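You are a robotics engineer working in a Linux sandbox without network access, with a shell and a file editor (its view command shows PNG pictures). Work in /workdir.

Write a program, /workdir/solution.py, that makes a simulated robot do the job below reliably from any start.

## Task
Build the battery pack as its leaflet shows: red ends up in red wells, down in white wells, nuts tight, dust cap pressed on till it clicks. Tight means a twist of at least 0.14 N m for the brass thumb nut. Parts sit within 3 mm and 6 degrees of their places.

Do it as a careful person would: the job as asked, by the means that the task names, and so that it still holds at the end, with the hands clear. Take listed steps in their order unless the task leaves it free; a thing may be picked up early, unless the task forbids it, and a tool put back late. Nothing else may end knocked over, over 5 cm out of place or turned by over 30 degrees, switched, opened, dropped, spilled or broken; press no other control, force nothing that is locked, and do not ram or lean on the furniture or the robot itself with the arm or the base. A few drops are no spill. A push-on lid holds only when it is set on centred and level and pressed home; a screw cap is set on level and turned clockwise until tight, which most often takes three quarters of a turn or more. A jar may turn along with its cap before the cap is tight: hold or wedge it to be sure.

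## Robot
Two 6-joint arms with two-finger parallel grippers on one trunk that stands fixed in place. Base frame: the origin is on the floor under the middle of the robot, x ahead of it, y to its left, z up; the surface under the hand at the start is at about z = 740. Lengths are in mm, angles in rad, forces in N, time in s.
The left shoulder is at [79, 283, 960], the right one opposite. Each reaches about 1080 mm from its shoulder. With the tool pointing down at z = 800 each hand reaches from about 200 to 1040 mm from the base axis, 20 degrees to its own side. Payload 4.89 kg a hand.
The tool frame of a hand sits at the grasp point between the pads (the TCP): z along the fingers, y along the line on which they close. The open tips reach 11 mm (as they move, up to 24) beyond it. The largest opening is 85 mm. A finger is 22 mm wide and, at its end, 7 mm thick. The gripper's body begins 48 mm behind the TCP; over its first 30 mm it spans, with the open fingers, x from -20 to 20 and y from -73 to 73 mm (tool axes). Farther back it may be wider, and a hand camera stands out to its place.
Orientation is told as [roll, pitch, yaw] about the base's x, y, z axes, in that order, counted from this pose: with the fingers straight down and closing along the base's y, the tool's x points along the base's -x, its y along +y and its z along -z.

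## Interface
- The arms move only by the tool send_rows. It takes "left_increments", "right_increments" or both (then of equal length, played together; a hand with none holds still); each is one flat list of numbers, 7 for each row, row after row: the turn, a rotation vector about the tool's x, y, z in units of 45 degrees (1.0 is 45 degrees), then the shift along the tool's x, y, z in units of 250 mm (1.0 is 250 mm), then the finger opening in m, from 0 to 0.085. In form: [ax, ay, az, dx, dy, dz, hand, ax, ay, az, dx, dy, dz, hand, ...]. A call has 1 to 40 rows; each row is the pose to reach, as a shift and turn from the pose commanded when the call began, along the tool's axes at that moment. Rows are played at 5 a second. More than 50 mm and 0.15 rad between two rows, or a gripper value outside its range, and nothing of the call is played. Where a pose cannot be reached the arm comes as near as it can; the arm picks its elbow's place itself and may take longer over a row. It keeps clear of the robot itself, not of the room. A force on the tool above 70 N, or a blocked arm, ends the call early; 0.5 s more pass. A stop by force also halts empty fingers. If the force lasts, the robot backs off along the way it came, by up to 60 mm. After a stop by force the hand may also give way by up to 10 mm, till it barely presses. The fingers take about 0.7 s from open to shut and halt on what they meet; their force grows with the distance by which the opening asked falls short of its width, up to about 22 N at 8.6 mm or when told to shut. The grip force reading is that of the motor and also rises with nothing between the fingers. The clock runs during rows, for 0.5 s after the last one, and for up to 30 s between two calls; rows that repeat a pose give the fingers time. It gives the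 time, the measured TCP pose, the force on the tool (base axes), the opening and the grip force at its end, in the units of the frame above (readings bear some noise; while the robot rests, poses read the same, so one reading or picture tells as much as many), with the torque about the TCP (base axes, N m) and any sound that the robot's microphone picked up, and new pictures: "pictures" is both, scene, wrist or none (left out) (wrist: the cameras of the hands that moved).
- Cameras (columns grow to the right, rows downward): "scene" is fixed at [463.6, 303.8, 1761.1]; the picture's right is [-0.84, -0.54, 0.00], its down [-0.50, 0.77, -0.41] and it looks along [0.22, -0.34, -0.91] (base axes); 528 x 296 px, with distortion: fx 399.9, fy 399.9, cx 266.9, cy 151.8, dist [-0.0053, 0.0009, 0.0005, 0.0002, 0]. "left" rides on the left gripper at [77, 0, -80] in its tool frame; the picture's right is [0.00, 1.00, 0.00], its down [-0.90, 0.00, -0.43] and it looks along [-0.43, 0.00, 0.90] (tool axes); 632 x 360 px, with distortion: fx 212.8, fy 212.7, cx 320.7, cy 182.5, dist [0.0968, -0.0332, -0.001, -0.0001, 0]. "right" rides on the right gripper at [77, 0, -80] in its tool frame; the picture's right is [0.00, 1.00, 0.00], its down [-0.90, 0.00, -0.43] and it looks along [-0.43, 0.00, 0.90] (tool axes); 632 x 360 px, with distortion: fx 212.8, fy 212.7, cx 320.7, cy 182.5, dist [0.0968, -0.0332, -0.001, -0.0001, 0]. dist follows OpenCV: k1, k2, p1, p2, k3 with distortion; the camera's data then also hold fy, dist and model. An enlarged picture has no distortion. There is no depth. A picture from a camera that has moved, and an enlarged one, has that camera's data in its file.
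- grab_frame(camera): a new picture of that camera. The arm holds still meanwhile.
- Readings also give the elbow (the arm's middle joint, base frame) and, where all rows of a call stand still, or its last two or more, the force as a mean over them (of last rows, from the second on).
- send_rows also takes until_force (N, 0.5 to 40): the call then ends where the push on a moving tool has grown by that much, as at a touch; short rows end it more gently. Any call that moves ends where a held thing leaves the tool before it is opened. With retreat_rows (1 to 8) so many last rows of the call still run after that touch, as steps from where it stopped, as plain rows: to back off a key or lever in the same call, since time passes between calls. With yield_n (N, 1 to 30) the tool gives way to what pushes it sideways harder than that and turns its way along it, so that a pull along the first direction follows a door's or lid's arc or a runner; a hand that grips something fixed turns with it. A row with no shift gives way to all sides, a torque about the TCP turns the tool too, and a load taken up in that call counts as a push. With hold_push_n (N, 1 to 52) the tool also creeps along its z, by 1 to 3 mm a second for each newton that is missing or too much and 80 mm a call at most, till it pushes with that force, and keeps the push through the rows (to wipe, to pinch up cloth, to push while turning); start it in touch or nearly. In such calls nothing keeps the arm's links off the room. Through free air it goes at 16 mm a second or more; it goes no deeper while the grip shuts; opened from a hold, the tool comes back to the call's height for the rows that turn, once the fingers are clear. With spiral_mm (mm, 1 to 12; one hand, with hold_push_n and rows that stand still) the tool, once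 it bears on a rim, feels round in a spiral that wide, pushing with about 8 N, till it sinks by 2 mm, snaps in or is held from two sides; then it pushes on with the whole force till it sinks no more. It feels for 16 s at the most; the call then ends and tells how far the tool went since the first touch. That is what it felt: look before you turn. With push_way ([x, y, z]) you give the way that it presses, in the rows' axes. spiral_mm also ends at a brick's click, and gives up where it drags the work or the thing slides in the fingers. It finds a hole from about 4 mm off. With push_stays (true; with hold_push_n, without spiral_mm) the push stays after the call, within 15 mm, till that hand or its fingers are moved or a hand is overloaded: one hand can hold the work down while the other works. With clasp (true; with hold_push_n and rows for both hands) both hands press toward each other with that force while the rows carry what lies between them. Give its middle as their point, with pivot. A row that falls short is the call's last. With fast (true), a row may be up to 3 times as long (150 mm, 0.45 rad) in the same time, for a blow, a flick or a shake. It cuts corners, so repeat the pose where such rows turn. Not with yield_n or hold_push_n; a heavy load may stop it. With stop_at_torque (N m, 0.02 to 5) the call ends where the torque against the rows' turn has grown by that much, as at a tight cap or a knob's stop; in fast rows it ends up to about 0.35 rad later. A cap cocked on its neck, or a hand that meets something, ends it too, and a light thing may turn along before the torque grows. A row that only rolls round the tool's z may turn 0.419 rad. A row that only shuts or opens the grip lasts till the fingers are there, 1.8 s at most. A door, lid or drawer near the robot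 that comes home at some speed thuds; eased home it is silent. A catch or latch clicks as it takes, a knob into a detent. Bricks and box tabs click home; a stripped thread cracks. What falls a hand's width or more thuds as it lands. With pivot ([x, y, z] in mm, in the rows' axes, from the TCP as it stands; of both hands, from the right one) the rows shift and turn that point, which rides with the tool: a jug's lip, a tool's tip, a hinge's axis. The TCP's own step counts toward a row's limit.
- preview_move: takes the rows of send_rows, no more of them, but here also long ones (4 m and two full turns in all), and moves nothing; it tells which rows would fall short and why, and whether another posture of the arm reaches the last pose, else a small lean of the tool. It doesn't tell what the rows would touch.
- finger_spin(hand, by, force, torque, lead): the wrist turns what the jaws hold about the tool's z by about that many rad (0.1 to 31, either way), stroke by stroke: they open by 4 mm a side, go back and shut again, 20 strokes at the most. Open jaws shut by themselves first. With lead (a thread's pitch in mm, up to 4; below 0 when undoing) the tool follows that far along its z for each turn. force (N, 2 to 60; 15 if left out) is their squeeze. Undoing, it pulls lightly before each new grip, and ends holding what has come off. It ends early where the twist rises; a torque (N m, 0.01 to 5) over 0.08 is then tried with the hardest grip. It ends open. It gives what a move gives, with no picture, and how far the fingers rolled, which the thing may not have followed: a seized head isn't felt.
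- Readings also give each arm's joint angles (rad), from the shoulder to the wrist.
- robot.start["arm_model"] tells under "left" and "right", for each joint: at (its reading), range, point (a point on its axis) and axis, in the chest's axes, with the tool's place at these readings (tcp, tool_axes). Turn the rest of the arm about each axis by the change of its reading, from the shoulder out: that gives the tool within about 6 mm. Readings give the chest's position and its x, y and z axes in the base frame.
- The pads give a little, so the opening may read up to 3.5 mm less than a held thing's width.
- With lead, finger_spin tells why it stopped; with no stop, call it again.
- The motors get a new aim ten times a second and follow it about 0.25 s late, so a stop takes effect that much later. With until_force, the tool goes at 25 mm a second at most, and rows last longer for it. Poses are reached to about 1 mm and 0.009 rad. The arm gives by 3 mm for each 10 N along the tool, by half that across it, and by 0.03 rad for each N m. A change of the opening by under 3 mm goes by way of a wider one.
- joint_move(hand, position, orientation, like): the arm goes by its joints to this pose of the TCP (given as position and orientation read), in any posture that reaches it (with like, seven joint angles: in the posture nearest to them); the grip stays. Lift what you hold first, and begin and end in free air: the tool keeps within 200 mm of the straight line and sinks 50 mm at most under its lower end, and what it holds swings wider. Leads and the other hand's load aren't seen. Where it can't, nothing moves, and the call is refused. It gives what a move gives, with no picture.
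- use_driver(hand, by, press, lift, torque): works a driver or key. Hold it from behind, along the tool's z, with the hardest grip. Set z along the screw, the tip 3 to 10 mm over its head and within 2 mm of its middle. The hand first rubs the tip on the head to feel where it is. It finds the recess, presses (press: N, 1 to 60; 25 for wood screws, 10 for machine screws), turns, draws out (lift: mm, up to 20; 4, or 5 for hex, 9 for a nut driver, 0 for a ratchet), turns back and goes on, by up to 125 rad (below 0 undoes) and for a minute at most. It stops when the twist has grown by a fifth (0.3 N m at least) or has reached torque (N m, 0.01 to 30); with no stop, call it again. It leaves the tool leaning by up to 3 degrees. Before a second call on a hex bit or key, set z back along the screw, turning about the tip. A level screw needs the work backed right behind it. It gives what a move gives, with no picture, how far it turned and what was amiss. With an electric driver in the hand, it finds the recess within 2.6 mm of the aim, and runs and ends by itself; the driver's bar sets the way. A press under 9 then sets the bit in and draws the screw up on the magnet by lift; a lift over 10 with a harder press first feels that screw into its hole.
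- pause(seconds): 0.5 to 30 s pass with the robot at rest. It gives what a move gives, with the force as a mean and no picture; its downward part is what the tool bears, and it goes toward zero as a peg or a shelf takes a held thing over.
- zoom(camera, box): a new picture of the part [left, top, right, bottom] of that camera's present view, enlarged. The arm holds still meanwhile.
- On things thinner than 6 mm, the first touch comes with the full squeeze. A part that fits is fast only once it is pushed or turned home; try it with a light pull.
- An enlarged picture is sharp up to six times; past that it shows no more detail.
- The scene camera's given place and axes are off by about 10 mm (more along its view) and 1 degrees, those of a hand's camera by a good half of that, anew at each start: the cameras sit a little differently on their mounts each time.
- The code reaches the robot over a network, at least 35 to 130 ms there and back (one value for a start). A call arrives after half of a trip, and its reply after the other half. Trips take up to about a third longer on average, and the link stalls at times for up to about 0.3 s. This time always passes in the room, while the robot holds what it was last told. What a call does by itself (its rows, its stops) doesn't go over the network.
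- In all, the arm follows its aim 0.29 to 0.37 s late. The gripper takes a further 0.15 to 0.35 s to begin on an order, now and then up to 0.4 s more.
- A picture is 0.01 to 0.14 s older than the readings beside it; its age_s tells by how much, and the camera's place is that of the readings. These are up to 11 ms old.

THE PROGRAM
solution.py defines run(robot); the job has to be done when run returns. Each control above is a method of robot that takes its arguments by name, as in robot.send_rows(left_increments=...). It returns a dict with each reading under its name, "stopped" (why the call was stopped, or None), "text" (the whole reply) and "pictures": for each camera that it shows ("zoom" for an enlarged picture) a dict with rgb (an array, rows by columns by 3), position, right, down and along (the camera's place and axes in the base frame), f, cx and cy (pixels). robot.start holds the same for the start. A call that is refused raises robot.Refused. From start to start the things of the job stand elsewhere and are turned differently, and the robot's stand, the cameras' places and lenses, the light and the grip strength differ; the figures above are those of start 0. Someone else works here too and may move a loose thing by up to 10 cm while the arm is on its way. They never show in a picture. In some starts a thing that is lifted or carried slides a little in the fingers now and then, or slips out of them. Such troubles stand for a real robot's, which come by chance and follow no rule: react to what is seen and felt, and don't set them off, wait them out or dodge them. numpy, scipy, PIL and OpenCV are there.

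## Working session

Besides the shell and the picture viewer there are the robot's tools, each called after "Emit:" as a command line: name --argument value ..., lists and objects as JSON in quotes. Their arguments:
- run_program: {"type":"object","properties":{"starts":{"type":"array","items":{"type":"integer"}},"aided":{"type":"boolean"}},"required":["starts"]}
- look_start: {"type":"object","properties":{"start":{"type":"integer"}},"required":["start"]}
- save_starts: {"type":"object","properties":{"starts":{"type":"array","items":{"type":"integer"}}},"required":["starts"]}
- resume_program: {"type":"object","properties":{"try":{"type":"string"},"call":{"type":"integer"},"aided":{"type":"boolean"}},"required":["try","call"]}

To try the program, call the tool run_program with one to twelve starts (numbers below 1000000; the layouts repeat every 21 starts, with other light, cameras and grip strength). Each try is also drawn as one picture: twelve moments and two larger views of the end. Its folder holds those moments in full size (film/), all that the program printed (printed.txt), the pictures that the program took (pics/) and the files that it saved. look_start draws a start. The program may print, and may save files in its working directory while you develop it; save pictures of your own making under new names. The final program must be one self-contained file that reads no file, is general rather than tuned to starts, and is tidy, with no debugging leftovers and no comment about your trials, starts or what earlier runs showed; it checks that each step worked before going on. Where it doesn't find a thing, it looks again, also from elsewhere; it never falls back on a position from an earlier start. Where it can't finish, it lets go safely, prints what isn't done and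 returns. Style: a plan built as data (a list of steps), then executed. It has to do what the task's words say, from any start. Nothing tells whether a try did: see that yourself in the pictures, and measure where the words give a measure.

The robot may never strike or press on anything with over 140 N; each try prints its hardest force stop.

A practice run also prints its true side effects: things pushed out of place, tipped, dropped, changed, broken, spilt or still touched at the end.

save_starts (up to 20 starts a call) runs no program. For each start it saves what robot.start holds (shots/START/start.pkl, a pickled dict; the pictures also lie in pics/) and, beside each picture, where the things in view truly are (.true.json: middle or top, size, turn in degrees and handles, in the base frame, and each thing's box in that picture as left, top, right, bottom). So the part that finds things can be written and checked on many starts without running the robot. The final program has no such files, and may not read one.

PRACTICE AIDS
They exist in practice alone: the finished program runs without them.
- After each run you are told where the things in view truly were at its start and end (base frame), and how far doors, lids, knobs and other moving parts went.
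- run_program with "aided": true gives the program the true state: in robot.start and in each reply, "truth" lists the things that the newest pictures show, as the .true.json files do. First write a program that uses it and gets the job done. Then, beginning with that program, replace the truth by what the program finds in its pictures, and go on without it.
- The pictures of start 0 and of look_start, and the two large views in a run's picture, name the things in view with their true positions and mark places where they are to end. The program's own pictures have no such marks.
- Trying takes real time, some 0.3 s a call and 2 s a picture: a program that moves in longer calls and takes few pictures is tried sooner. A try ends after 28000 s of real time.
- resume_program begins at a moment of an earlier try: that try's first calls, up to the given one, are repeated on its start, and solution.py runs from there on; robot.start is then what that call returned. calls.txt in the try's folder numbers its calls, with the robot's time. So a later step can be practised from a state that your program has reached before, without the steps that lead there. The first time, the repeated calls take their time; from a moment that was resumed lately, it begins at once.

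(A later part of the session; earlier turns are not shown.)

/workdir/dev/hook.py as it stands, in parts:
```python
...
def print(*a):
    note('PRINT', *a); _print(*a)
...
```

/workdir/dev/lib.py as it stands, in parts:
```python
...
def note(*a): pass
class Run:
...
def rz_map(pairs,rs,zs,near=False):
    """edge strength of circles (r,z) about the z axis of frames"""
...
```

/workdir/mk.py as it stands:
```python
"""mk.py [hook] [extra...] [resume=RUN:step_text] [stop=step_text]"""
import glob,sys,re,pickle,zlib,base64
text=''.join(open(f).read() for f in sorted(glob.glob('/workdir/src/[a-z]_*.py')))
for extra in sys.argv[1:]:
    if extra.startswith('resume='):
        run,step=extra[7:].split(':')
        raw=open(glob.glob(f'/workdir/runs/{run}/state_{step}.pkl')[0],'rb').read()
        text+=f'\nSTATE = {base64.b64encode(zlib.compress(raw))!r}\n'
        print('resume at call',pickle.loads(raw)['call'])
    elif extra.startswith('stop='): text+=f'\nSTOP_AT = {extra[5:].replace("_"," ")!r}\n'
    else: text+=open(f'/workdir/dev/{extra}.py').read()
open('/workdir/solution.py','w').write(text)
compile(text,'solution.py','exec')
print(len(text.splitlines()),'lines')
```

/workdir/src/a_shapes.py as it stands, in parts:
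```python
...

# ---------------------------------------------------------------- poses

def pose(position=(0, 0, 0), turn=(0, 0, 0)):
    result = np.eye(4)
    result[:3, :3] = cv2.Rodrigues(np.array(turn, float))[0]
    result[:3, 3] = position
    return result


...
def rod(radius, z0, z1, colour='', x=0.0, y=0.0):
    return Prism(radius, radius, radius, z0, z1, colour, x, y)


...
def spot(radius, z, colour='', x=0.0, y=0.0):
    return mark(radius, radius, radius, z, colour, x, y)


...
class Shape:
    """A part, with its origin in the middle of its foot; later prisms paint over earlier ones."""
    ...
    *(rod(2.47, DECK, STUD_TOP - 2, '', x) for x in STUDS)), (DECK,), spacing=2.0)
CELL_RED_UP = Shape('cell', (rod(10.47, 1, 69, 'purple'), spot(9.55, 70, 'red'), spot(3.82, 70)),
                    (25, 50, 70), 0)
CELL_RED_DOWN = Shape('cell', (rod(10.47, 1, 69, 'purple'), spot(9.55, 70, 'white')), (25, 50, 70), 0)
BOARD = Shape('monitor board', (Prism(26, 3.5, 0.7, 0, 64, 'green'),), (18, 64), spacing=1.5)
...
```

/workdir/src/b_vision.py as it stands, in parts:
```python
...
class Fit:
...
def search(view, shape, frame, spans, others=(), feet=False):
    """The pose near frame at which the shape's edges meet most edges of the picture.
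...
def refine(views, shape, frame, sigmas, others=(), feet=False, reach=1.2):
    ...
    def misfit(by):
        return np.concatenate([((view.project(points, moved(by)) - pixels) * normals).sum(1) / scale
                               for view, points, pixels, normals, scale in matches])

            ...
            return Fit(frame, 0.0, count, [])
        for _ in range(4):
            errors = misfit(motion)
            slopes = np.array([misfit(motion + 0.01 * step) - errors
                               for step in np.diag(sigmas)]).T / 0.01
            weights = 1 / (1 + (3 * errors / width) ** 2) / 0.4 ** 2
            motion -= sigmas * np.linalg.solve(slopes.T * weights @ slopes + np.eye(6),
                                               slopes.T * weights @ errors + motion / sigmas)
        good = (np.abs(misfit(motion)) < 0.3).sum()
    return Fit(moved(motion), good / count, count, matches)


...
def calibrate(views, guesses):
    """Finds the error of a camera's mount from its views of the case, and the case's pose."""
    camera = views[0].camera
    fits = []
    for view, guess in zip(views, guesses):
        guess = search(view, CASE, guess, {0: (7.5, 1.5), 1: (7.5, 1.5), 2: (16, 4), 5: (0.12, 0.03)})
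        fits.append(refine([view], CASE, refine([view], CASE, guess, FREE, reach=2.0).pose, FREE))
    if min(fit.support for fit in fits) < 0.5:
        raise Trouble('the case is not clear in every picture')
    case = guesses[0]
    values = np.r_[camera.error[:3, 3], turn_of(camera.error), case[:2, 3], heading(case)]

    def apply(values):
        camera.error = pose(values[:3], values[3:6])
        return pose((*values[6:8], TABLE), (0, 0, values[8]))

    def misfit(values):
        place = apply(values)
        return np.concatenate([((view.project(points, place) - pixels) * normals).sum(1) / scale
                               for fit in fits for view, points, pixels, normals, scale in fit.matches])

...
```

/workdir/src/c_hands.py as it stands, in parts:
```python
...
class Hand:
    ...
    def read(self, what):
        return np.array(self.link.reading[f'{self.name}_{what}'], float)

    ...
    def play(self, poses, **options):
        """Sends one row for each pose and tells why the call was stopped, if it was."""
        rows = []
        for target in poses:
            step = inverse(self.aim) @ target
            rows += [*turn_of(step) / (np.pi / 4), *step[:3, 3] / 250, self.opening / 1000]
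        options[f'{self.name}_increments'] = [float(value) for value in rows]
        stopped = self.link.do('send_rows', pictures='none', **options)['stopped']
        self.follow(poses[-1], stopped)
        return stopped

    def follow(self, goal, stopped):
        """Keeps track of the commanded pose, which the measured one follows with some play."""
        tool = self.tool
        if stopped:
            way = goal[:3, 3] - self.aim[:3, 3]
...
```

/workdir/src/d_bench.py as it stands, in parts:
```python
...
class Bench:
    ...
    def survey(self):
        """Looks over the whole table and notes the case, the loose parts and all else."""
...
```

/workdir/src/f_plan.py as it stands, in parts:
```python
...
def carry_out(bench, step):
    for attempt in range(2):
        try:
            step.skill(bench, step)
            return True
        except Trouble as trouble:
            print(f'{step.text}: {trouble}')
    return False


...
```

View /workdir/v/a.png

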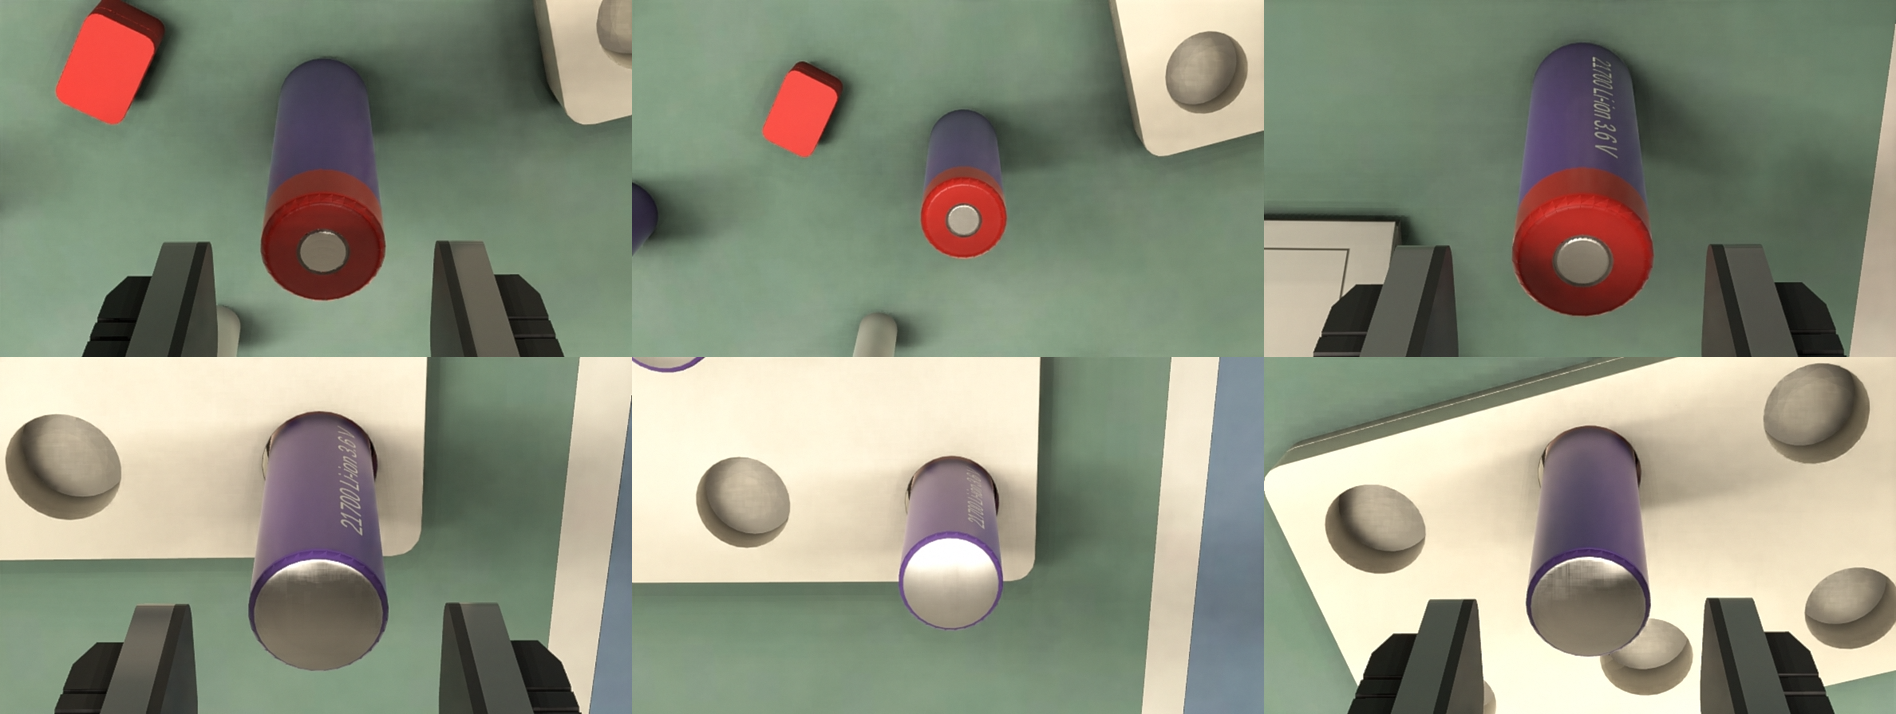

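```bash
cd /workdir && python3 - <<'EOF'
import re
def sub(f,a,b,n=1):
    s=open(f).read(); assert s.count(a)>=1,(f,a); open(f,'w').write(s.replace(a,b) if n==0 else s.replace(a,b,n))
sub('src/a_shapes.py','''CELL_RED_UP = Shape('cell', (rod(10.47, 1, 69, 'purple'), spot(9.55, 70, 'red'), spot(3.82, 70)),
                    (25, 50, 70), 0)
CELL_RED_DOWN = Shape('cell', (rod(10.47, 1, 69, 'purple'), spot(9.55, 70, 'white')), (25, 50, 70), 0)''',
'''CELL_RED_UP = Shape('cell', (rod(10.47, 1, 61, 'purple'), rod(10.47, 61, 69.2, 'red'),
                             spot(3.85, 70.4)), (25, 50, 69), 0)
CELL_RED_DOWN = Shape('cell', (rod(10.5, 1, 68.7, 'purple'), spot(9.6, 70, 'white')), (25, 50, 70), 0)''')
sub('src/a_shapes.py','''# ---------------------------------------------------------------- poses
''','''class Dropped(Trouble):
    """A part has slipped out of the fingers."""


# ---------------------------------------------------------------- poses
''')
sub('src/c_hands.py','''        self.follow(poses[-1], stopped)
        return stopped
''','''        self.follow(poses[-1], stopped)
        if self.held and not self.opening and (self.gap < 3 or 'left the tool' in (stopped or '')):
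            note('DROP', self.held.name, (self.tool @ self.grip)[:3, 3], self.gap, stopped)
            name, self.held = self.held.name, None
            raise Dropped(f'the {name} slipped out of the fingers')
        return stopped
''')
sub('src/b_vision.py','''        good = (np.abs(misfit(motion)) < 0.3).sum()
''','''        limit = np.concatenate([np.full(len(match[1]), max(0.3, 0.9 / match[4])) for match in matches])
        good = (np.abs(misfit(motion)) < limit).sum()
''')
sub('src/b_vision.py',"if min(fit.support for fit in fits) < 0.5:","note('supports', [round(float(f.support), 2) for f in fits])\n    if min(fit.support for fit in fits) < 0.42:")
sub('src/f_plan.py','''    for attempt in range(2):
        try:
            step.skill(bench, step)
            return True
''','''    for attempt in range(4):
        try:
            step.skill(bench, step)
            return True
        except Dropped as trouble:
            print(f'{step.text}: {trouble}')
            bench.survey()
''')
EOF
cd dev && cat > t5.py <<'EOF'
from lib import *
import re
P=[]
for name in ['007_start0','008_start4']:
    R=Run(name)
    for l in open(R.dir+'/log.txt'):
        m=re.search(r'v(\d+) near sup \S+ at \[(.*?)\]',l)
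        if m:
            i=int(m[1]);p=np.array(m[2].split(),float)
            if p[2]<742.5: p[2]=740;P+=[(R[i],pose(p)),(R[i-1],pose(p))]
rs=np.array([10.47]);zs=np.arange(55,66,0.1)
M=rz_map(P,rs,zs,True);print(zs[M[:,0].argmax()])
EOF
python3 t5.py; cd ..; python3 mk.py hook backside
```

```text
60.900000000000084
1586 lines
```

Emit:
run_program --starts '[0,1,2,3]'

```text
start 0: the program ran to its end; ended at 1039 s after 565 calls; force stops 0; side effects: none; picture: runs/009_start0/film.png
truly, at the start (base frame, mm): pack case middle [592.0, -43.0, 793.0], turned -91.0 degrees; purple cell middle [705.0, 77.0, 775.0], turned 111.0 degrees; purple cell middle [647.0, 202.0, 780.0], turned -40.0 degrees; purple cell middle [921.0, 244.0, 775.0], turned -111.0 degrees; purple cell middle [699.0, 254.0, 780.0], turned 60.0 degrees; purple cell middle [804.0, -11.0, 775.0], turned 31.0 degrees; purple cell middle [699.0, -34.0, 775.0], turned 39.0 degrees; green monitor board middle [857.0, 269.0, 777.0], turned -85.0 degrees; white sleeve middle [761.0, 32.0, 756.0], turned 12.0 degrees; white sleeve middle [800.0, 97.0, 756.0], turned -84.0 degrees; orange cell grid middle [718.0, -152.0, 744.0], turned -103.0 degrees; blue contact board middle [744.0, -332.0, 744.0], turned 40.0 degrees; grey pack lid middle [590.0, -225.0, 748.0], turned 33.0 degrees; brass thumb nut middle [854.0, -117.0, 746.0], turned 68.0 degrees; brass thumb nut middle [615.0, -323.0, 746.0], turned 56.0 degrees; red dust cap middle [681.0, 34.0, 747.0], turned 137.0 degrees
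truly, at the end (base frame, mm): pack case middle [593.0, -43.0, 793.0], turned -91.0 degrees; purple cell middle [575.0, -18.0, 780.0], turned 36.0 degrees; purple cell middle [611.0, -18.0, 780.0], turned -115.0 degrees; purple cell middle [611.0, -43.0, 780.0], turned 159.0 degrees; purple cell middle [575.0, -43.0, 780.0], turned -34.0 degrees; purple cell middle [611.0, -68.0, 780.0], turned 1.0 degrees; purple cell middle [575.0, -68.0, 780.0], turned -22.0 degrees; green monitor board middle [592.0, -43.0, 777.0], turned -91.0 degrees; white sleeve middle [592.0, -91.0, 776.0], turned -61.0 degrees; white sleeve middle [594.0, 5.0, 776.0], turned -160.0 degrees; orange cell grid middle [593.0, -43.0, 796.0], turned -91.0 degrees; blue contact board middle [593.0, -44.0, 819.0], turned 89.0 degrees; grey pack lid middle [593.0, -44.0, 831.0], turned 89.0 degrees; brass thumb nut middle [593.0, 5.0, 842.0], turned -75.0 degrees; brass thumb nut middle [592.0, -91.0, 841.0], turned -78.0 degrees; red dust cap middle [593.0, -44.0, 838.0], turned -91.0 degrees
cell 4: the cell slipped out of the fingers

start 1: the program ran to its end; ended at 549 s after 358 calls; force stops 0; side effects: bp cell5 is still touched; picture: runs/009_start1/film.png
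truly, at the start (base frame, mm): pack case middle [807.0, -30.0, 793.0], turned 14.0 degrees; purple cell middle [731.0, 71.0, 775.0], turned 57.0 degrees; purple cell middle [686.0, 211.0, 780.0], turned -41.0 degrees; purple cell middle [617.0, 248.0, 775.0], turned 127.0 degrees; purple cell middle [739.0, 262.0, 780.0], turned 59.0 degrees; purple cell middle [804.0, 59.0, 775.0], turned 38.0 degrees; purple cell middle [631.0, 98.0, 775.0], turned 0.0 degrees; green monitor board middle [851.0, 251.0, 777.0], turned -101.0 degrees; white sleeve middle [791.0, 291.0, 756.0], turned -146.0 degrees; white sleeve middle [678.0, 91.0, 756.0], turned 20.0 degrees; orange cell grid middle [658.0, -210.0, 744.0], turned -22.0 degrees; blue contact board middle [626.0, -18.0, 744.0], turned 176.0 degrees; grey pack lid middle [822.0, -145.0, 748.0], turned -159.0 degrees; brass thumb nut middle [624.0, -316.0, 746.0], turned -166.0 degrees; brass thumb nut middle [778.0, -391.0, 746.0], turned 64.0 degrees; red dust cap middle [824.0, -328.0, 747.0], turned -62.0 degrees
truly, at the end (base frame, mm): pack case middle [795.0, -28.0, 793.0], turned 9.0 degrees; purple cell middle [798.0, -46.0, 780.0], turned -67.0 degrees; purple cell middle [768.0, -14.0, 780.0], turned -30.0 degrees; purple cell middle [617.0, 248.0, 775.0], turned 127.0 degrees; purple cell middle [817.0, -6.0, 780.0], turned 68.0 degrees; purple cell middle [792.0, -10.0, 780.0], turned 62.0 degrees; purple cell middle [534.0, 66.0, 825.0], turned -20.0 degrees; green monitor board middle [851.0, 251.0, 777.0], turned -101.0 degrees; white sleeve middle [791.0, 291.0, 756.0], turned -146.0 degrees; white sleeve middle [678.0, 91.0, 756.0], turned 20.0 degrees; orange cell grid middle [658.0, -210.0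, 744.0], turned -22.0 degrees; blue contact board middle [626.0, -18.0, 744.0], turned 176.0 degrees; grey pack lid middle [822.0, -145.0, 748.0], turned -159.0 degrees; brass thumb nut middle [624.0, -316.0, 746.0], turned -166.0 degrees; brass thumb nut middle [778.0, -391.0, 746.0], turned 64.0 degrees; red dust cap middle [824.0, -328.0, 747.0], turned -62.0 degrees
cell 5: the cell does not go in
cell 5: the cell is not clear in the fingers
cell 5: the cell is not clear in the fingers
cell 5: the cell is not clear in the fingers

start 2: the program ran to its end; ended at 948 s after 529 calls; force stops 0; side effects: none; picture: runs/009_start2/film.png
truly, at the start (base frame, mm): pack case middle [637.0, -16.0, 793.0], turned -170.0 degrees; purple cell middle [823.0, -39.0, 775.0], turned -93.0 degrees; purple cell middle [701.0, 212.0, 780.0], turned -13.0 degrees; purple cell middle [963.0, 249.0, 775.0], turned 121.0 degrees; purple cell middle [723.0, 282.0, 780.0], turned 87.0 degrees; purple cell middle [749.0, 61.0, 775.0], turned -92.0 degrees; purple cell middle [846.0, 313.0, 775.0], turned -142.0 degrees; green monitor board middle [842.0, 236.0, 777.0], turned -84.0 degrees; white sleeve middle [802.0, 3.0, 756.0], turned -20.0 degrees; white sleeve middle [626.0, 50.0, 756.0], turned 89.0 degrees; orange cell grid middle [649.0, -166.0, 744.0], turned -89.0 degrees; blue contact board middle [807.0, -195.0, 744.0], turned -110.0 degrees; grey pack lid middle [901.0, -161.0, 748.0], turned -93.0 degrees; brass thumb nut middle [933.0, -306.0, 746.0], turned 169.0 degrees; brass thumb nut middle [584.0, -157.0, 746.0], turned -178.0 degrees; red dust cap middle [672.0, -364.0, 747.0], turned -94.0 degrees
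truly, at the end (base frame, mm): pack case middle [635.0, -17.0, 793.0], turned -170.0 degrees; purple cell middle [657.0, 5.0, 780.0], turned -98.0 degrees; purple cell middle [663.0, -31.0, 780.0], turned -3.0 degrees; purple cell middle [613.0, -39.0, 780.0], turned -96.0 degrees; purple cell middle [632.0, 1.0, 780.0], turned 96.0 degrees; purple cell middle [607.0, -4.0, 780.0], turned -67.0 degrees; purple cell middle [638.0, -35.0, 780.0], turned -147.0 degrees; green monitor board middle [635.0, -17.0, 777.0], turned 10.0 degrees; white sleeve middle [682.0, -9.0, 776.0], turned 3.0 degrees; white sleeve middle [588.0, -24.0, 776.0], turned 177.0 degrees; orange cell grid middle [635.0, -17.0, 796.0], turned -171.0 degrees; blue contact board middle [635.0, -17.0, 819.0], turned -170.0 degrees; grey pack lid middle [635.0, -17.0, 831.0], turned -170.0 degrees; brass thumb nut middle [588.0, -25.0, 840.0], turned 57.0 degrees; brass thumb nut middle [682.0, -9.0, 842.0], turned 37.0 degrees; red dust cap middle [635.0, -17.0, 838.0], turned 10.0 degrees

start 3: the program ran to its end; ended at 1059 s after 563 calls; force stops 0; side effects: none; picture: runs/009_start3/film.png
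truly, at the start (base frame, mm): pack case middle [655.0, 44.0, 793.0], turned -87.0 degrees; purple cell middle [636.0, -62.0, 775.0], turned 105.0 degrees; purple cell middle [596.0, 239.0, 780.0], turned -39.0 degrees; purple cell middle [482.0, 293.0, 775.0], turned -97.0 degrees; purple cell middle [647.0, 292.0, 780.0], turned 61.0 degrees; purple cell middle [565.0, 21.0, 775.0], turned 90.0 degrees; purple cell middle [763.0, 59.0, 775.0], turned -66.0 degrees; green monitor board middle [720.0, 316.0, 777.0], turned -92.0 degrees; white sleeve middle [769.0, 234.0, 756.0], turned 38.0 degrees; white sleeve middle [423.0, 221.0, 756.0], turned -110.0 degrees; orange cell grid middle [537.0, -92.0, 744.0], turned -93.0 degrees; blue contact board middle [737.0, -90.0, 744.0], turned -171.0 degrees; grey pack lid middle [909.0, -261.0, 748.0], turned 95.0 degrees; brass thumb nut middle [786.0, -288.0, 746.0], turned -161.0 degrees; brass thumb nut middle [591.0, -242.0, 746.0], turned 88.0 degrees; red dust cap middle [579.0, -320.0, 747.0], turned 132.0 degrees
truly, at the end (base frame, mm): pack case middle [654.0, 46.0, 793.0], turned -88.0 degrees; purple cell middle [673.0, 21.0, 780.0], turned -163.0 degrees; purple cell middle [671.0, 71.0, 780.0], turned -126.0 degrees; purple cell middle [637.0, 20.0, 780.0], turned 175.0 degrees; purple cell middle [636.0, 46.0, 780.0], turned -27.0 degrees; purple cell middle [636.0, 70.0, 780.0], turned 153.0 degrees; purple cell middle [672.0, 46.0, 780.0], turned -139.0 degrees; green monitor board middle [654.0, 46.0, 777.0], turned 92.0 degrees; white sleeve middle [652.0, 93.0, 776.0], turned 37.0 degrees; white sleeve middle [656.0, -2.0, 776.0], turned -173.0 degrees; orange cell grid middle [654.0, 46.0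, 796.0], turned -88.0 degrees; blue contact board middle [654.0, 46.0, 819.0], turned -88.0 degrees; grey pack lid middle [655.0, 46.0, 831.0], turned 92.0 degrees; brass thumb nut middle [656.0, -2.0, 841.0], turned 121.0 degrees; brass thumb nut middle [652.0, 94.0, 840.0], turned -36.0 degrees; red dust cap middle [655.0, 46.0, 838.0], turned -88.0 degrees
```

```bash
cd /workdir; sed -n '/== monitor/,$p' runs/009_start0/log.txt | cut -c1-900
```

```text
 525.4 c297 == monitor board
 525.4 c297 grasp left monitor board at [858. 268.] cost 1.5 yaw -1.54 lean 0 w 7
 538.0 c302 #37 v64 part 0.05 [0.85, 0.81, 0.86, 0.89] sup 0.89/161 at [857.93 269.34 745.  ] d [1.34 0.03 5.  ] [0.   0.   3.23]
 541.7 c305 #38 v65 near sup 0.84/322 at [857.89 268.65 744.03] d [-0.68  0.1  -0.97] [0.   0.   0.11]
 546.7 c308 gap 7.2
 586.0 c324 #39 v68 grip sup 0.69/136 at [592.01 -44.01 861.19] d [ 0.18 -0.03  0.32] [-0.43 -0.28  0.24]
 586.0 c325 #40 v69 case sup 0.91/316 at [592.89 -43.65 740.  ] d [-0.56 -0.81  0.  ] [0. 0. 0.]
 593.7 c329 peck [0. 0.] from [ 0.1   0.46 16.56] to [-0.07  0.3  13.26] True [-0.2  0.6 -0.6] [0.01 0.01 0.03]
 600.6 c334 #41 v70 seated sup 0.84/135 at [592.84 -44.61 740.51] d [ 0.96 -0.04 -4.49] [-0.18  0.08  0.2 ]
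 600.6 c334 == sleeve 1
 600.6 c334 grasp left sleeve at [798.  96.] cost 0.0 yaw -0.26 lean 0 w 13
 606.9 c337 #42 v71 part 0.58 [0.99, 0.99] sup 0.99/173 at [800.38  97.06 740.  ] d [2.38 1.06 0.  ] [-0.    0.   -0.65]
 611.1 c340 #43 v72 near sup 0.96/346 at [800.45  97.06 740.  ] d [0.07 0.01 0.  ] [-0.  0. -0.]
 616.3 c343 gap 13.1
 625.6 c348 #44 v73 grip sup 0.94/132 at [594.24   3.98 860.09] d [ 0.33 -0.09 -0.1 ] [-1.05 -0.65 -0.  ]
 625.6 c349 #45 v74 case sup 0.88/313 at [592.95 -43.48 740.  ] d [ 0.17 -0.05  0.  ] [ 0.   -0.    0.04]
 637.6 c352 peck [0. 0.] from [ 0.23  0.64 88.51] to [0.34 0.04 2.51] False [-0.6  0.5  0.2] [-0.01  0.   -0.01]
 645.1 c357 #46 v75 seated sup 0.99/146 at [594.12   4.74 760.27] d [-0.23  0.45  0.27] [-0.03 -0.   -0.02]
 645.1 c357 == sleeve 2
 645.1 c357 grasp left sleeve at [760.  32.] cost 0.1 yaw -0.26 lean 0 w 13
 651.2 c360 #47 v76 part 0.56 [1.0, 1.0] sup 1.00/173 at [761.94  31.43 740.  ] d [ 1.94 -0.57  0.  ] [-0.    0.   -0.01]
 655.6 c363 #48 v77 near sup 0.93/346 at [761.94  31.39 740.  ] d [-0.   -0.05  0.  ] [-0.  0.  0.]
 660.9 c366 gap 12.9
 670.1 c371 #49 v78 grip sup 0.95/130 at [593.28 -92.51 860.24] d [ 0.85  0.18 -0.64] [-0.39 -0.57 -0.  ]
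 670.1 c372 #50 v79 case sup 0.87/353 at [592.87 -43.21 740.  ] d [ 0.27  0.09 -0.  ] [ 0.   -0.   -0.02]
 677.4 c375 peck [0. 0.] from [ 0.58  0.18 88.95] to [ 0.68 -0.12 58.95] True [ 0.  -0.2  0.5] [-0.02  0.04  0.02]
 687.4 c377 peck [0. 0.] from [ 0.58 -0.02 61.35] to [ 0.48 -0.12  3.35] False [ 0.6  0.1 -0.4] [-0.02  0.01 -0.01]
 695.5 c383 #51 v80 seated sup 0.98/149 at [592.17 -90.47 760.19] d [-0.73  0.03  0.19] [-0.01  0.13  0.01]
 695.5 c383 == cell grid
 695.5 c383 grasp right cell grid at [ 716. -152.] cost 1.1 yaw 1.33 lean 0 w 65
 707.9 c388 #52 v81 part 0.88 [0.95, 0.95] sup 0.95/478 at [ 717.93 -152.46  740.  ] d [ 0.02 -1.98 -0.  ] [-0.    0.    1.35]
 712.5 c391 #53 v82 near sup 0.91/956 at [ 717.95 -152.32  740.  ] d [0.13 0.01 0.  ] [ 0.   -0.   -0.02]
 718.3 c394 gap 64.7
 725.9 c399 #54 v83 grip sup 0.85/494 at [592.14 -43.88 861.29] d [-0.03  0.11  0.34] [0.07 0.22 0.12]
 725.9 c400 #55 v84 case sup 0.83/124 at [592.46 -42.72 740.  ] d [ 0.48  0.42 -0.  ] [-0.  -0.   0.1]
 737.8 c403 peck [0. 0.] from [-0.06  0.71 57.63] to [0.51 0.22 0.33] True [ 0.4 -0.2  0.2] [-0.02  0.04  0.02]
 745.7 c409 #56 v85 seated sup 0.92/291 at [592.47 -42.42 791.64] d [ 0.3  -0.   -0.36] [-0.26 -0.26  0.17]
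 745.7 c409 == contact board
 745.7 c409 grasp right contact board at [ 742. -332.] cost 0.8 yaw 0.72 lean 0 w 58
 751.0 c412 #57 v86 part 0.78 [0.99, 0.99] sup 0.99/466 at [ 743.68 -331.89  740.  ] d [ 1.33 -1.03 -0.  ] [-0.    0.   -1.79]
 754.7 c415 #58 v87 near sup 0.95/932 at [ 743.83 -331.79  740.  ] d [ 0.18 -0.01  0.  ] [-0.    0.   -0.02]
 760.3 c418 gap 58.0
 769.2 c423 #59 v88 grip sup 0.95/482 at [593.19 -42.11 861.  ] d [-0.25  0.08  0.25] [-0.16  0.17 -0.19]
 769.2 c424 #60 v89 case sup 0.98/99 at [592.06 -42.62 740.  ] d [0.1  0.41 0.  ] [-0.    0.    0.33]
 777.9 c427 peck [0. 0.] from [ 0.01 -0.32 33.45] to [ 0.31 -0.12  0.45] True [-0.4  0.3  0.9] [-0.01  0.02  0.  ]
 785.9 c433 #61 v90 seated sup 0.88/434 at [592.4  -42.09 813.59] d [ 0.53 -0.34 -1.41] [-0.18 -0.03  0.  ]
 785.9 c433 == lid
 785.9 c433 grasp right lid at [ 590. -226.] cost 0.5 yaw 0.60 lean 0 w 58
 791.0 c436 #62 v91 part 0.90 [0.89, 0.84] sup 0.89/307 at [ 589.75 -225.15  740.  ] d [ 0.27  0.84 -0.  ] [ 0.    0.   -1.48]
 794.8 c439 #63 v92 near sup 0.82/614 at [ 589.9  -225.15  740.  ] d [ 0.14 -0.08  0.  ] [ 0.   -0.    0.11]
 800.9 c442 gap 57.9
 809.5 c447 #64 v93 grip sup 0.89/324 at [592.25 -42.51 861.27] d [0.29 0.02 0.4 ] [-0.29  0.28  0.03]
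 809.5 c448 #65 v94 case sup 0.93/85 at [592.41 -42.38 740.  ] d [ 0.24 -0.35  0.  ] [-0.    0.   -0.42]
 817.4 c451 peck [0. 0.] from [-0.36  0.1  26.2 ] to [0.3  0.01 0.4 ] True [0.5 0.2 0. ] [-0.02  0.01  0.  ]
 823.9 c456 #66 v95 seated sup 0.84/288 at [592.44 -43.29 824.07] d [-0.92 -0.04  1.07] [ 0.02 -0.05  0.09]
 823.9 c456 == thumb nut 1
 823.9 c456 grasp right thumb nut at [ 852. -116.] cost 0.1 yaw 0.26 lean 0 w 21.4
 830.0 c459 #67 v96 part 0.87 [0.92, 0.93] sup 0.93/133 at [ 854.72 -116.68  740.  ] d [ 2.72 -0.68 -0.  ] [ 0.    0.   -0.65]
 833.6 c462 #68 v97 gone sup 0.00/133 at [ 854.72 -116.68  740.  ] d [ 0.  0. -0.] [ 0. -0.  0.]
 833.6 c462 grasp right thumb nut at [ 854.72 -116.68] cost 0.1 yaw 0.26 lean 0 w 21.4
 839.5 c466 #69 v98 part 0.00 [0.0, 0.0] sup 0.00/133 at [ 834.02 -122.38  740.  ] d [-20.7  -5.7  -0. ] [-0. -0. -0.]
 839.5 c467 grasp right thumb nut at [854.72 -44.68] cost 0.0 yaw 0.26 lean 0 w 21.4
 844.9 c471 #70 v100 part 0.87 [0.92, 0.89] sup 0.92/133 at [856.36 -43.77 740.  ] d [ 1.65  0.92 -0.  ] [-0.    0.   -0.64]
 849.0 c474 #71 v101 near sup 0.73/266 at [856.5  -43.65 740.  ] d [0.14 0.11 0.  ] [ 0.  0. -0.]
 854.1 c477 gap 22.1
 862.5 c482 #72 v102 grip sup 0.73/137 at [593.97   5.75 860.09] d [ 0.9   0.13 -0.98] [-0.18  0.63  0.  ]
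 862.5 c483 #73 v103 case sup 0.94/159 at [592.33 -42.74 740.  ] d [-0.37  0.08  0.  ] [0.   0.   0.26]
 867.6 c486 peck [0. 0.] from [-0.28 -0.04 18.03] to [ 0.19  0.11 13.73] True [1.2 1.  0.5] [ 0.01 -0.06  0.01]
 889.6 c487 STOP the grip shut on nothing
 889.6 c487 time_s: 889.6
left_position: [450.8, 440.6, 1059.3]
left_orientation: [-0.002, 0.0, 0.0]
left_contact_force: [-0.7, 0.3, -0.8]
left_mean force: [-0.07, 0.07, -0.02]
left_ft_torque: [0.02, 0.02, -0.04]
left_finger_gap: 85.2
left_finger_force: 0.1
left_joint angles: [-0.403, -0.283, 0.0, 2.025, 1.74, 1.569, -0.403]
left_elbow: [-45.6, 365.3, 1367.8]
right_position: [593.0, 5.1, 871.5]
right_orientation: [0.004, -0.005, 0.948]
right_contact_force: [0.2, -0.3, -0.3]
right_mean force: [0.07, -0.04, 0.62]
right_ft_torque: [-0.01, 0.0, -0.02]
right_finger_gap: 0.0
right_finger_force: 18.3
right_joint angles: [0.473, 0.578, 0.0, 1.538, 2.117, 1.566, -0.475]
right_elbow: [262.1, -308.9, 1317.1]
chest position: [-0.0, -0.1, 959.9]
chest axes: [[1.0, 0.0, 0.0], [0.0, 1.0, 0.0], [0.0, 0.0, 1.0]]
fingers rolled: 2.967
strokes: 2
stopped: the grip shut on nothing
 894.7 c491 #74 v104 seated sup 0.98/122 at [593.67   7.05 831.69] d [1.84 0.71 0.69] [ 0.28 -0.14  0.08]
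 894.7 c491 == thumb nut 2
 894.7 c491 grasp right thumb nut at [ 614. -324.] cost 0.1 yaw -0.00 lean 0 w 21.4
 900.3 c494 #75 v105 part 0.88 [0.89, 0.89] sup 0.89/133 at [ 615.07 -323.45  740.  ] d [ 1.07  0.55 -0.  ] [-0.    0.    0.19]
 904.5 c497 #76 v106 near sup 0.90/266 at [ 614.98 -323.44  740.  ] d [-0.09  0.   -0.  ] [-0.  0.  0.]
 909.8 c500 gap 22.1
 917.7 c505 #77 v107 grip sup 0.80/136 at [592.64 -91.49 860.99] d [ 1.05  0.13 -0.76] [-0.04  0.76  0.  ]
 917.7 c506 #78 v108 case sup 0.83/171 at [592.23 -42.55 740.  ] d [0.19 0.1  0.  ] [ 0.   -0.   -0.06]
 922.9 c509 peck [0. 0.] from [ 0.33 -0.2  18.36] to [ 0.72  0.05 12.76] True [ 1.9 -0.5 -0.8] [ 0.   -0.05 -0.02]
 943.2 c510 STOP the grip shut on nothing
 943.2 c510 time_s: 943.2
left_position: [450.8, 440.6, 1059.3]
left_orientation: [-0.002, 0.0, 0.0]
left_contact_force: [-0.4, -0.1, -0.6]
left_mean force: [0.04, -0.11, 0.15]
left_ft_torque: [-0.02, 0.0, -0.01]
left_finger_gap: 85.2
left_finger_force: 0.0
left_joint angles: [-0.403, -0.283, 0.0, 2.025, 1.74, 1.569, -0.403]
left_elbow: [-45.6, 365.3, 1367.8]
right_position: [590.8, -90.1, 871.4]
right_orientation: [-0.005, -0.005, 0.859]
right_contact_force: [0.7, -0.6, -0.6]
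right_mean force: [-0.44, 0.15, 3.41]
right_ft_torque: [0.02, -0.01, -0.02]
right_finger_gap: 0.0
right_finger_force: 17.8
right_joint angles: [0.34, 0.463, 0.0, 1.728, 2.196, 1.573, -0.517]
right_elbow: [238.7, -348.2, 1339.5]
chest position: [-0.0, -0.1, 959.9]
chest axes: [[1.0, 0.0, 0.0], [0.0, 1.0, 0.0], [0.0, 0.0, 1.0]]
fingers rolled: 2.269
strokes: 2
stopped: the grip shut on nothing
 948.3 c514 #79 v109 seated sup 0.95/118 at [592.14 -89.6  831.98] d [0.46 0.95 0.98] [-0.13 -0.07  0.05]
 948.3 c514 == dust cap
 948.3 c514 grasp left dust cap at [680.  34.] cost 3.9 yaw -2.31 lean 0 w 23
 961.7 c519 #80 v110 part 0.86 [0.99, 0.99] sup 0.99/123 at [681.93  33.09 740.  ] d [-2.04 -0.64 -0.  ] [-0.   -0.   -0.25]
 966.0 c522 #81 v111 near sup 0.96/246 at [681.86  33.07 740.  ] d [ 0.04  0.07 -0.  ] [-0.   -0.   -0.03]
 971.0 c525 gap 23.1
 982.5 c530 #82 v112 grip sup 0.82/87 at [591.14 -42.16 864.3 ] d [-0.43 -1.25  2.67] [-2.57 -0.24  0.27]
 982.5 c531 #83 v113 case sup 0.77/164 at [592.86 -43.07 740.  ] d [-0.52 -0.63  0.  ] [ 0.   -0.   -0.12]
 987.3 c534 peck [0. 0.] from [-0.49 -0.24 11.26] to [-0.49 -0.14 11.16] True [ 0.1 -0.5  1.7] [-0.02  0.02  0.03]
 990.2 c536 peck [0. 0.] from [ 0.4   0.37 13.06] to [ 0.4   0.57 11.56] True [ 0.1 -0.1  0.8] [-0.01  0.03 -0.04]
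 993.1 c538 peck [0.6 0. ] from [-0.29 -0.14 13.36] to [-0.29 -0.04 11.46] True [-0.1 -0.8  1.4] [0.   0.04 0.01]
 996.0 c540 peck [ 0.3 -0.5] from [-0.39  0.16 12.46] to [-0.3   0.66 11.56] True [-0.6 -0.6  1.4] [ 0.01 -0.02  0.01]
 999.0 c542 peck [-0.3 -0.5] from [ 0.71 -0.02 13.16] to [ 0.8   0.48 11.56] True [0.3 0.7 0.8] [-0.03 -0.01 -0.01]
1001.9 c544 peck [-0.6  0. ] from [ 0.57  0.25 13.06] to [ 0.57  0.15 11.36] True [-0.1 -0.8  1.4] [ 0.01 -0.03  0.02]
1004.8 c546 peck [-0.3  0.5] from [-0.11 -0.66 13.36] to [-0.31 -1.12  9.86] True [-1.2  0.7 -0.2] [ 0.07  0.04 -0.01]
1007.7 c548 peck [0.3 0.5] from [-0.11 -1.09 12.56] to [-0.01 -1.19 10.76] True [ 0.9  0.5 -0.3] [ 0.   -0.02  0.  ]
1010.6 c550 peck [1.2 0. ] from [-1.43  0.39 12.86] to [-1.43  0.29 11.36] True [0.6 1.  1.3] [-0.05  0.03  0.  ]
1013.5 c552 peck [-1.   0.6] from [ 0.69 -0.87 13.06] to [ 0.19 -0.98 10.76] True [-0.9  0.8  0.8] [0.04 0.   0.02]
1016.5 c554 peck [ 0.6 -1. ] from [-1.25  1.6  12.66] to [-0.64  1.41 11.36] True [-1.1 -0.5  1.6] [-0.01  0.04  0.  ]
1020.3 c556 peck [0.  1.2] from [-0.73 -0.54 13.16] to [ 0.18 -1.43  3.96] True [0.1 0.1 1.6] [ 0.    0.01 -0.02]
1024.1 c557 SOUND heard snap
1024.1 c557 time_s: 1024.1
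left_position: [592.2, -43.6, 855.1]
left_orientation: [-0.002, -0.054, -0.025]
left_contact_force: [-3.7, 3.8, 21.4]
left_ft_torque: [0.17, 0.13, 0.01]
left_finger_gap: 22.7
left_finger_force: 21.5
left_joint angles: [0.534, 0.635, 0.0, 1.501, 2.183, 1.597, 0.51]
left_elbow: [273.2, 288.2, 1303.1]
right_position: [449.4, -439.1, 1060.3]
right_orientation: [0.002, 0.003, 0.0]
right_contact_force: [-0.1, 0.0, -0.2]
right_ft_torque: [-0.01, 0.0, -0.01]
right_finger_gap: 85.2
right_finger_force: 0.0
right_joint angles: [-0.4, -0.283, 0.0, 2.021, 1.735, 1.571, -0.4]
right_elbow: [-48.2, -368.2, 1371.1]
left joints allow a turn about the tool's z of: [3.491, -2.443]
chest position: [-0.4, 0.0, 959.9]
chest axes: [[1.0, 0.0, 0.0005], [0.0, 1.0, -0.0001], [-0.0005, 0.0001, 1.0]]
heard: snap
1032.4 c563 #84 v114 seated sup 1.00/121 at [593.97 -43.72 830.12] d [ 0.63  1.12 -0.88] [ 0.04 -0.03 -0.31]
1038.8 c565 real 1167 cpu 37
```

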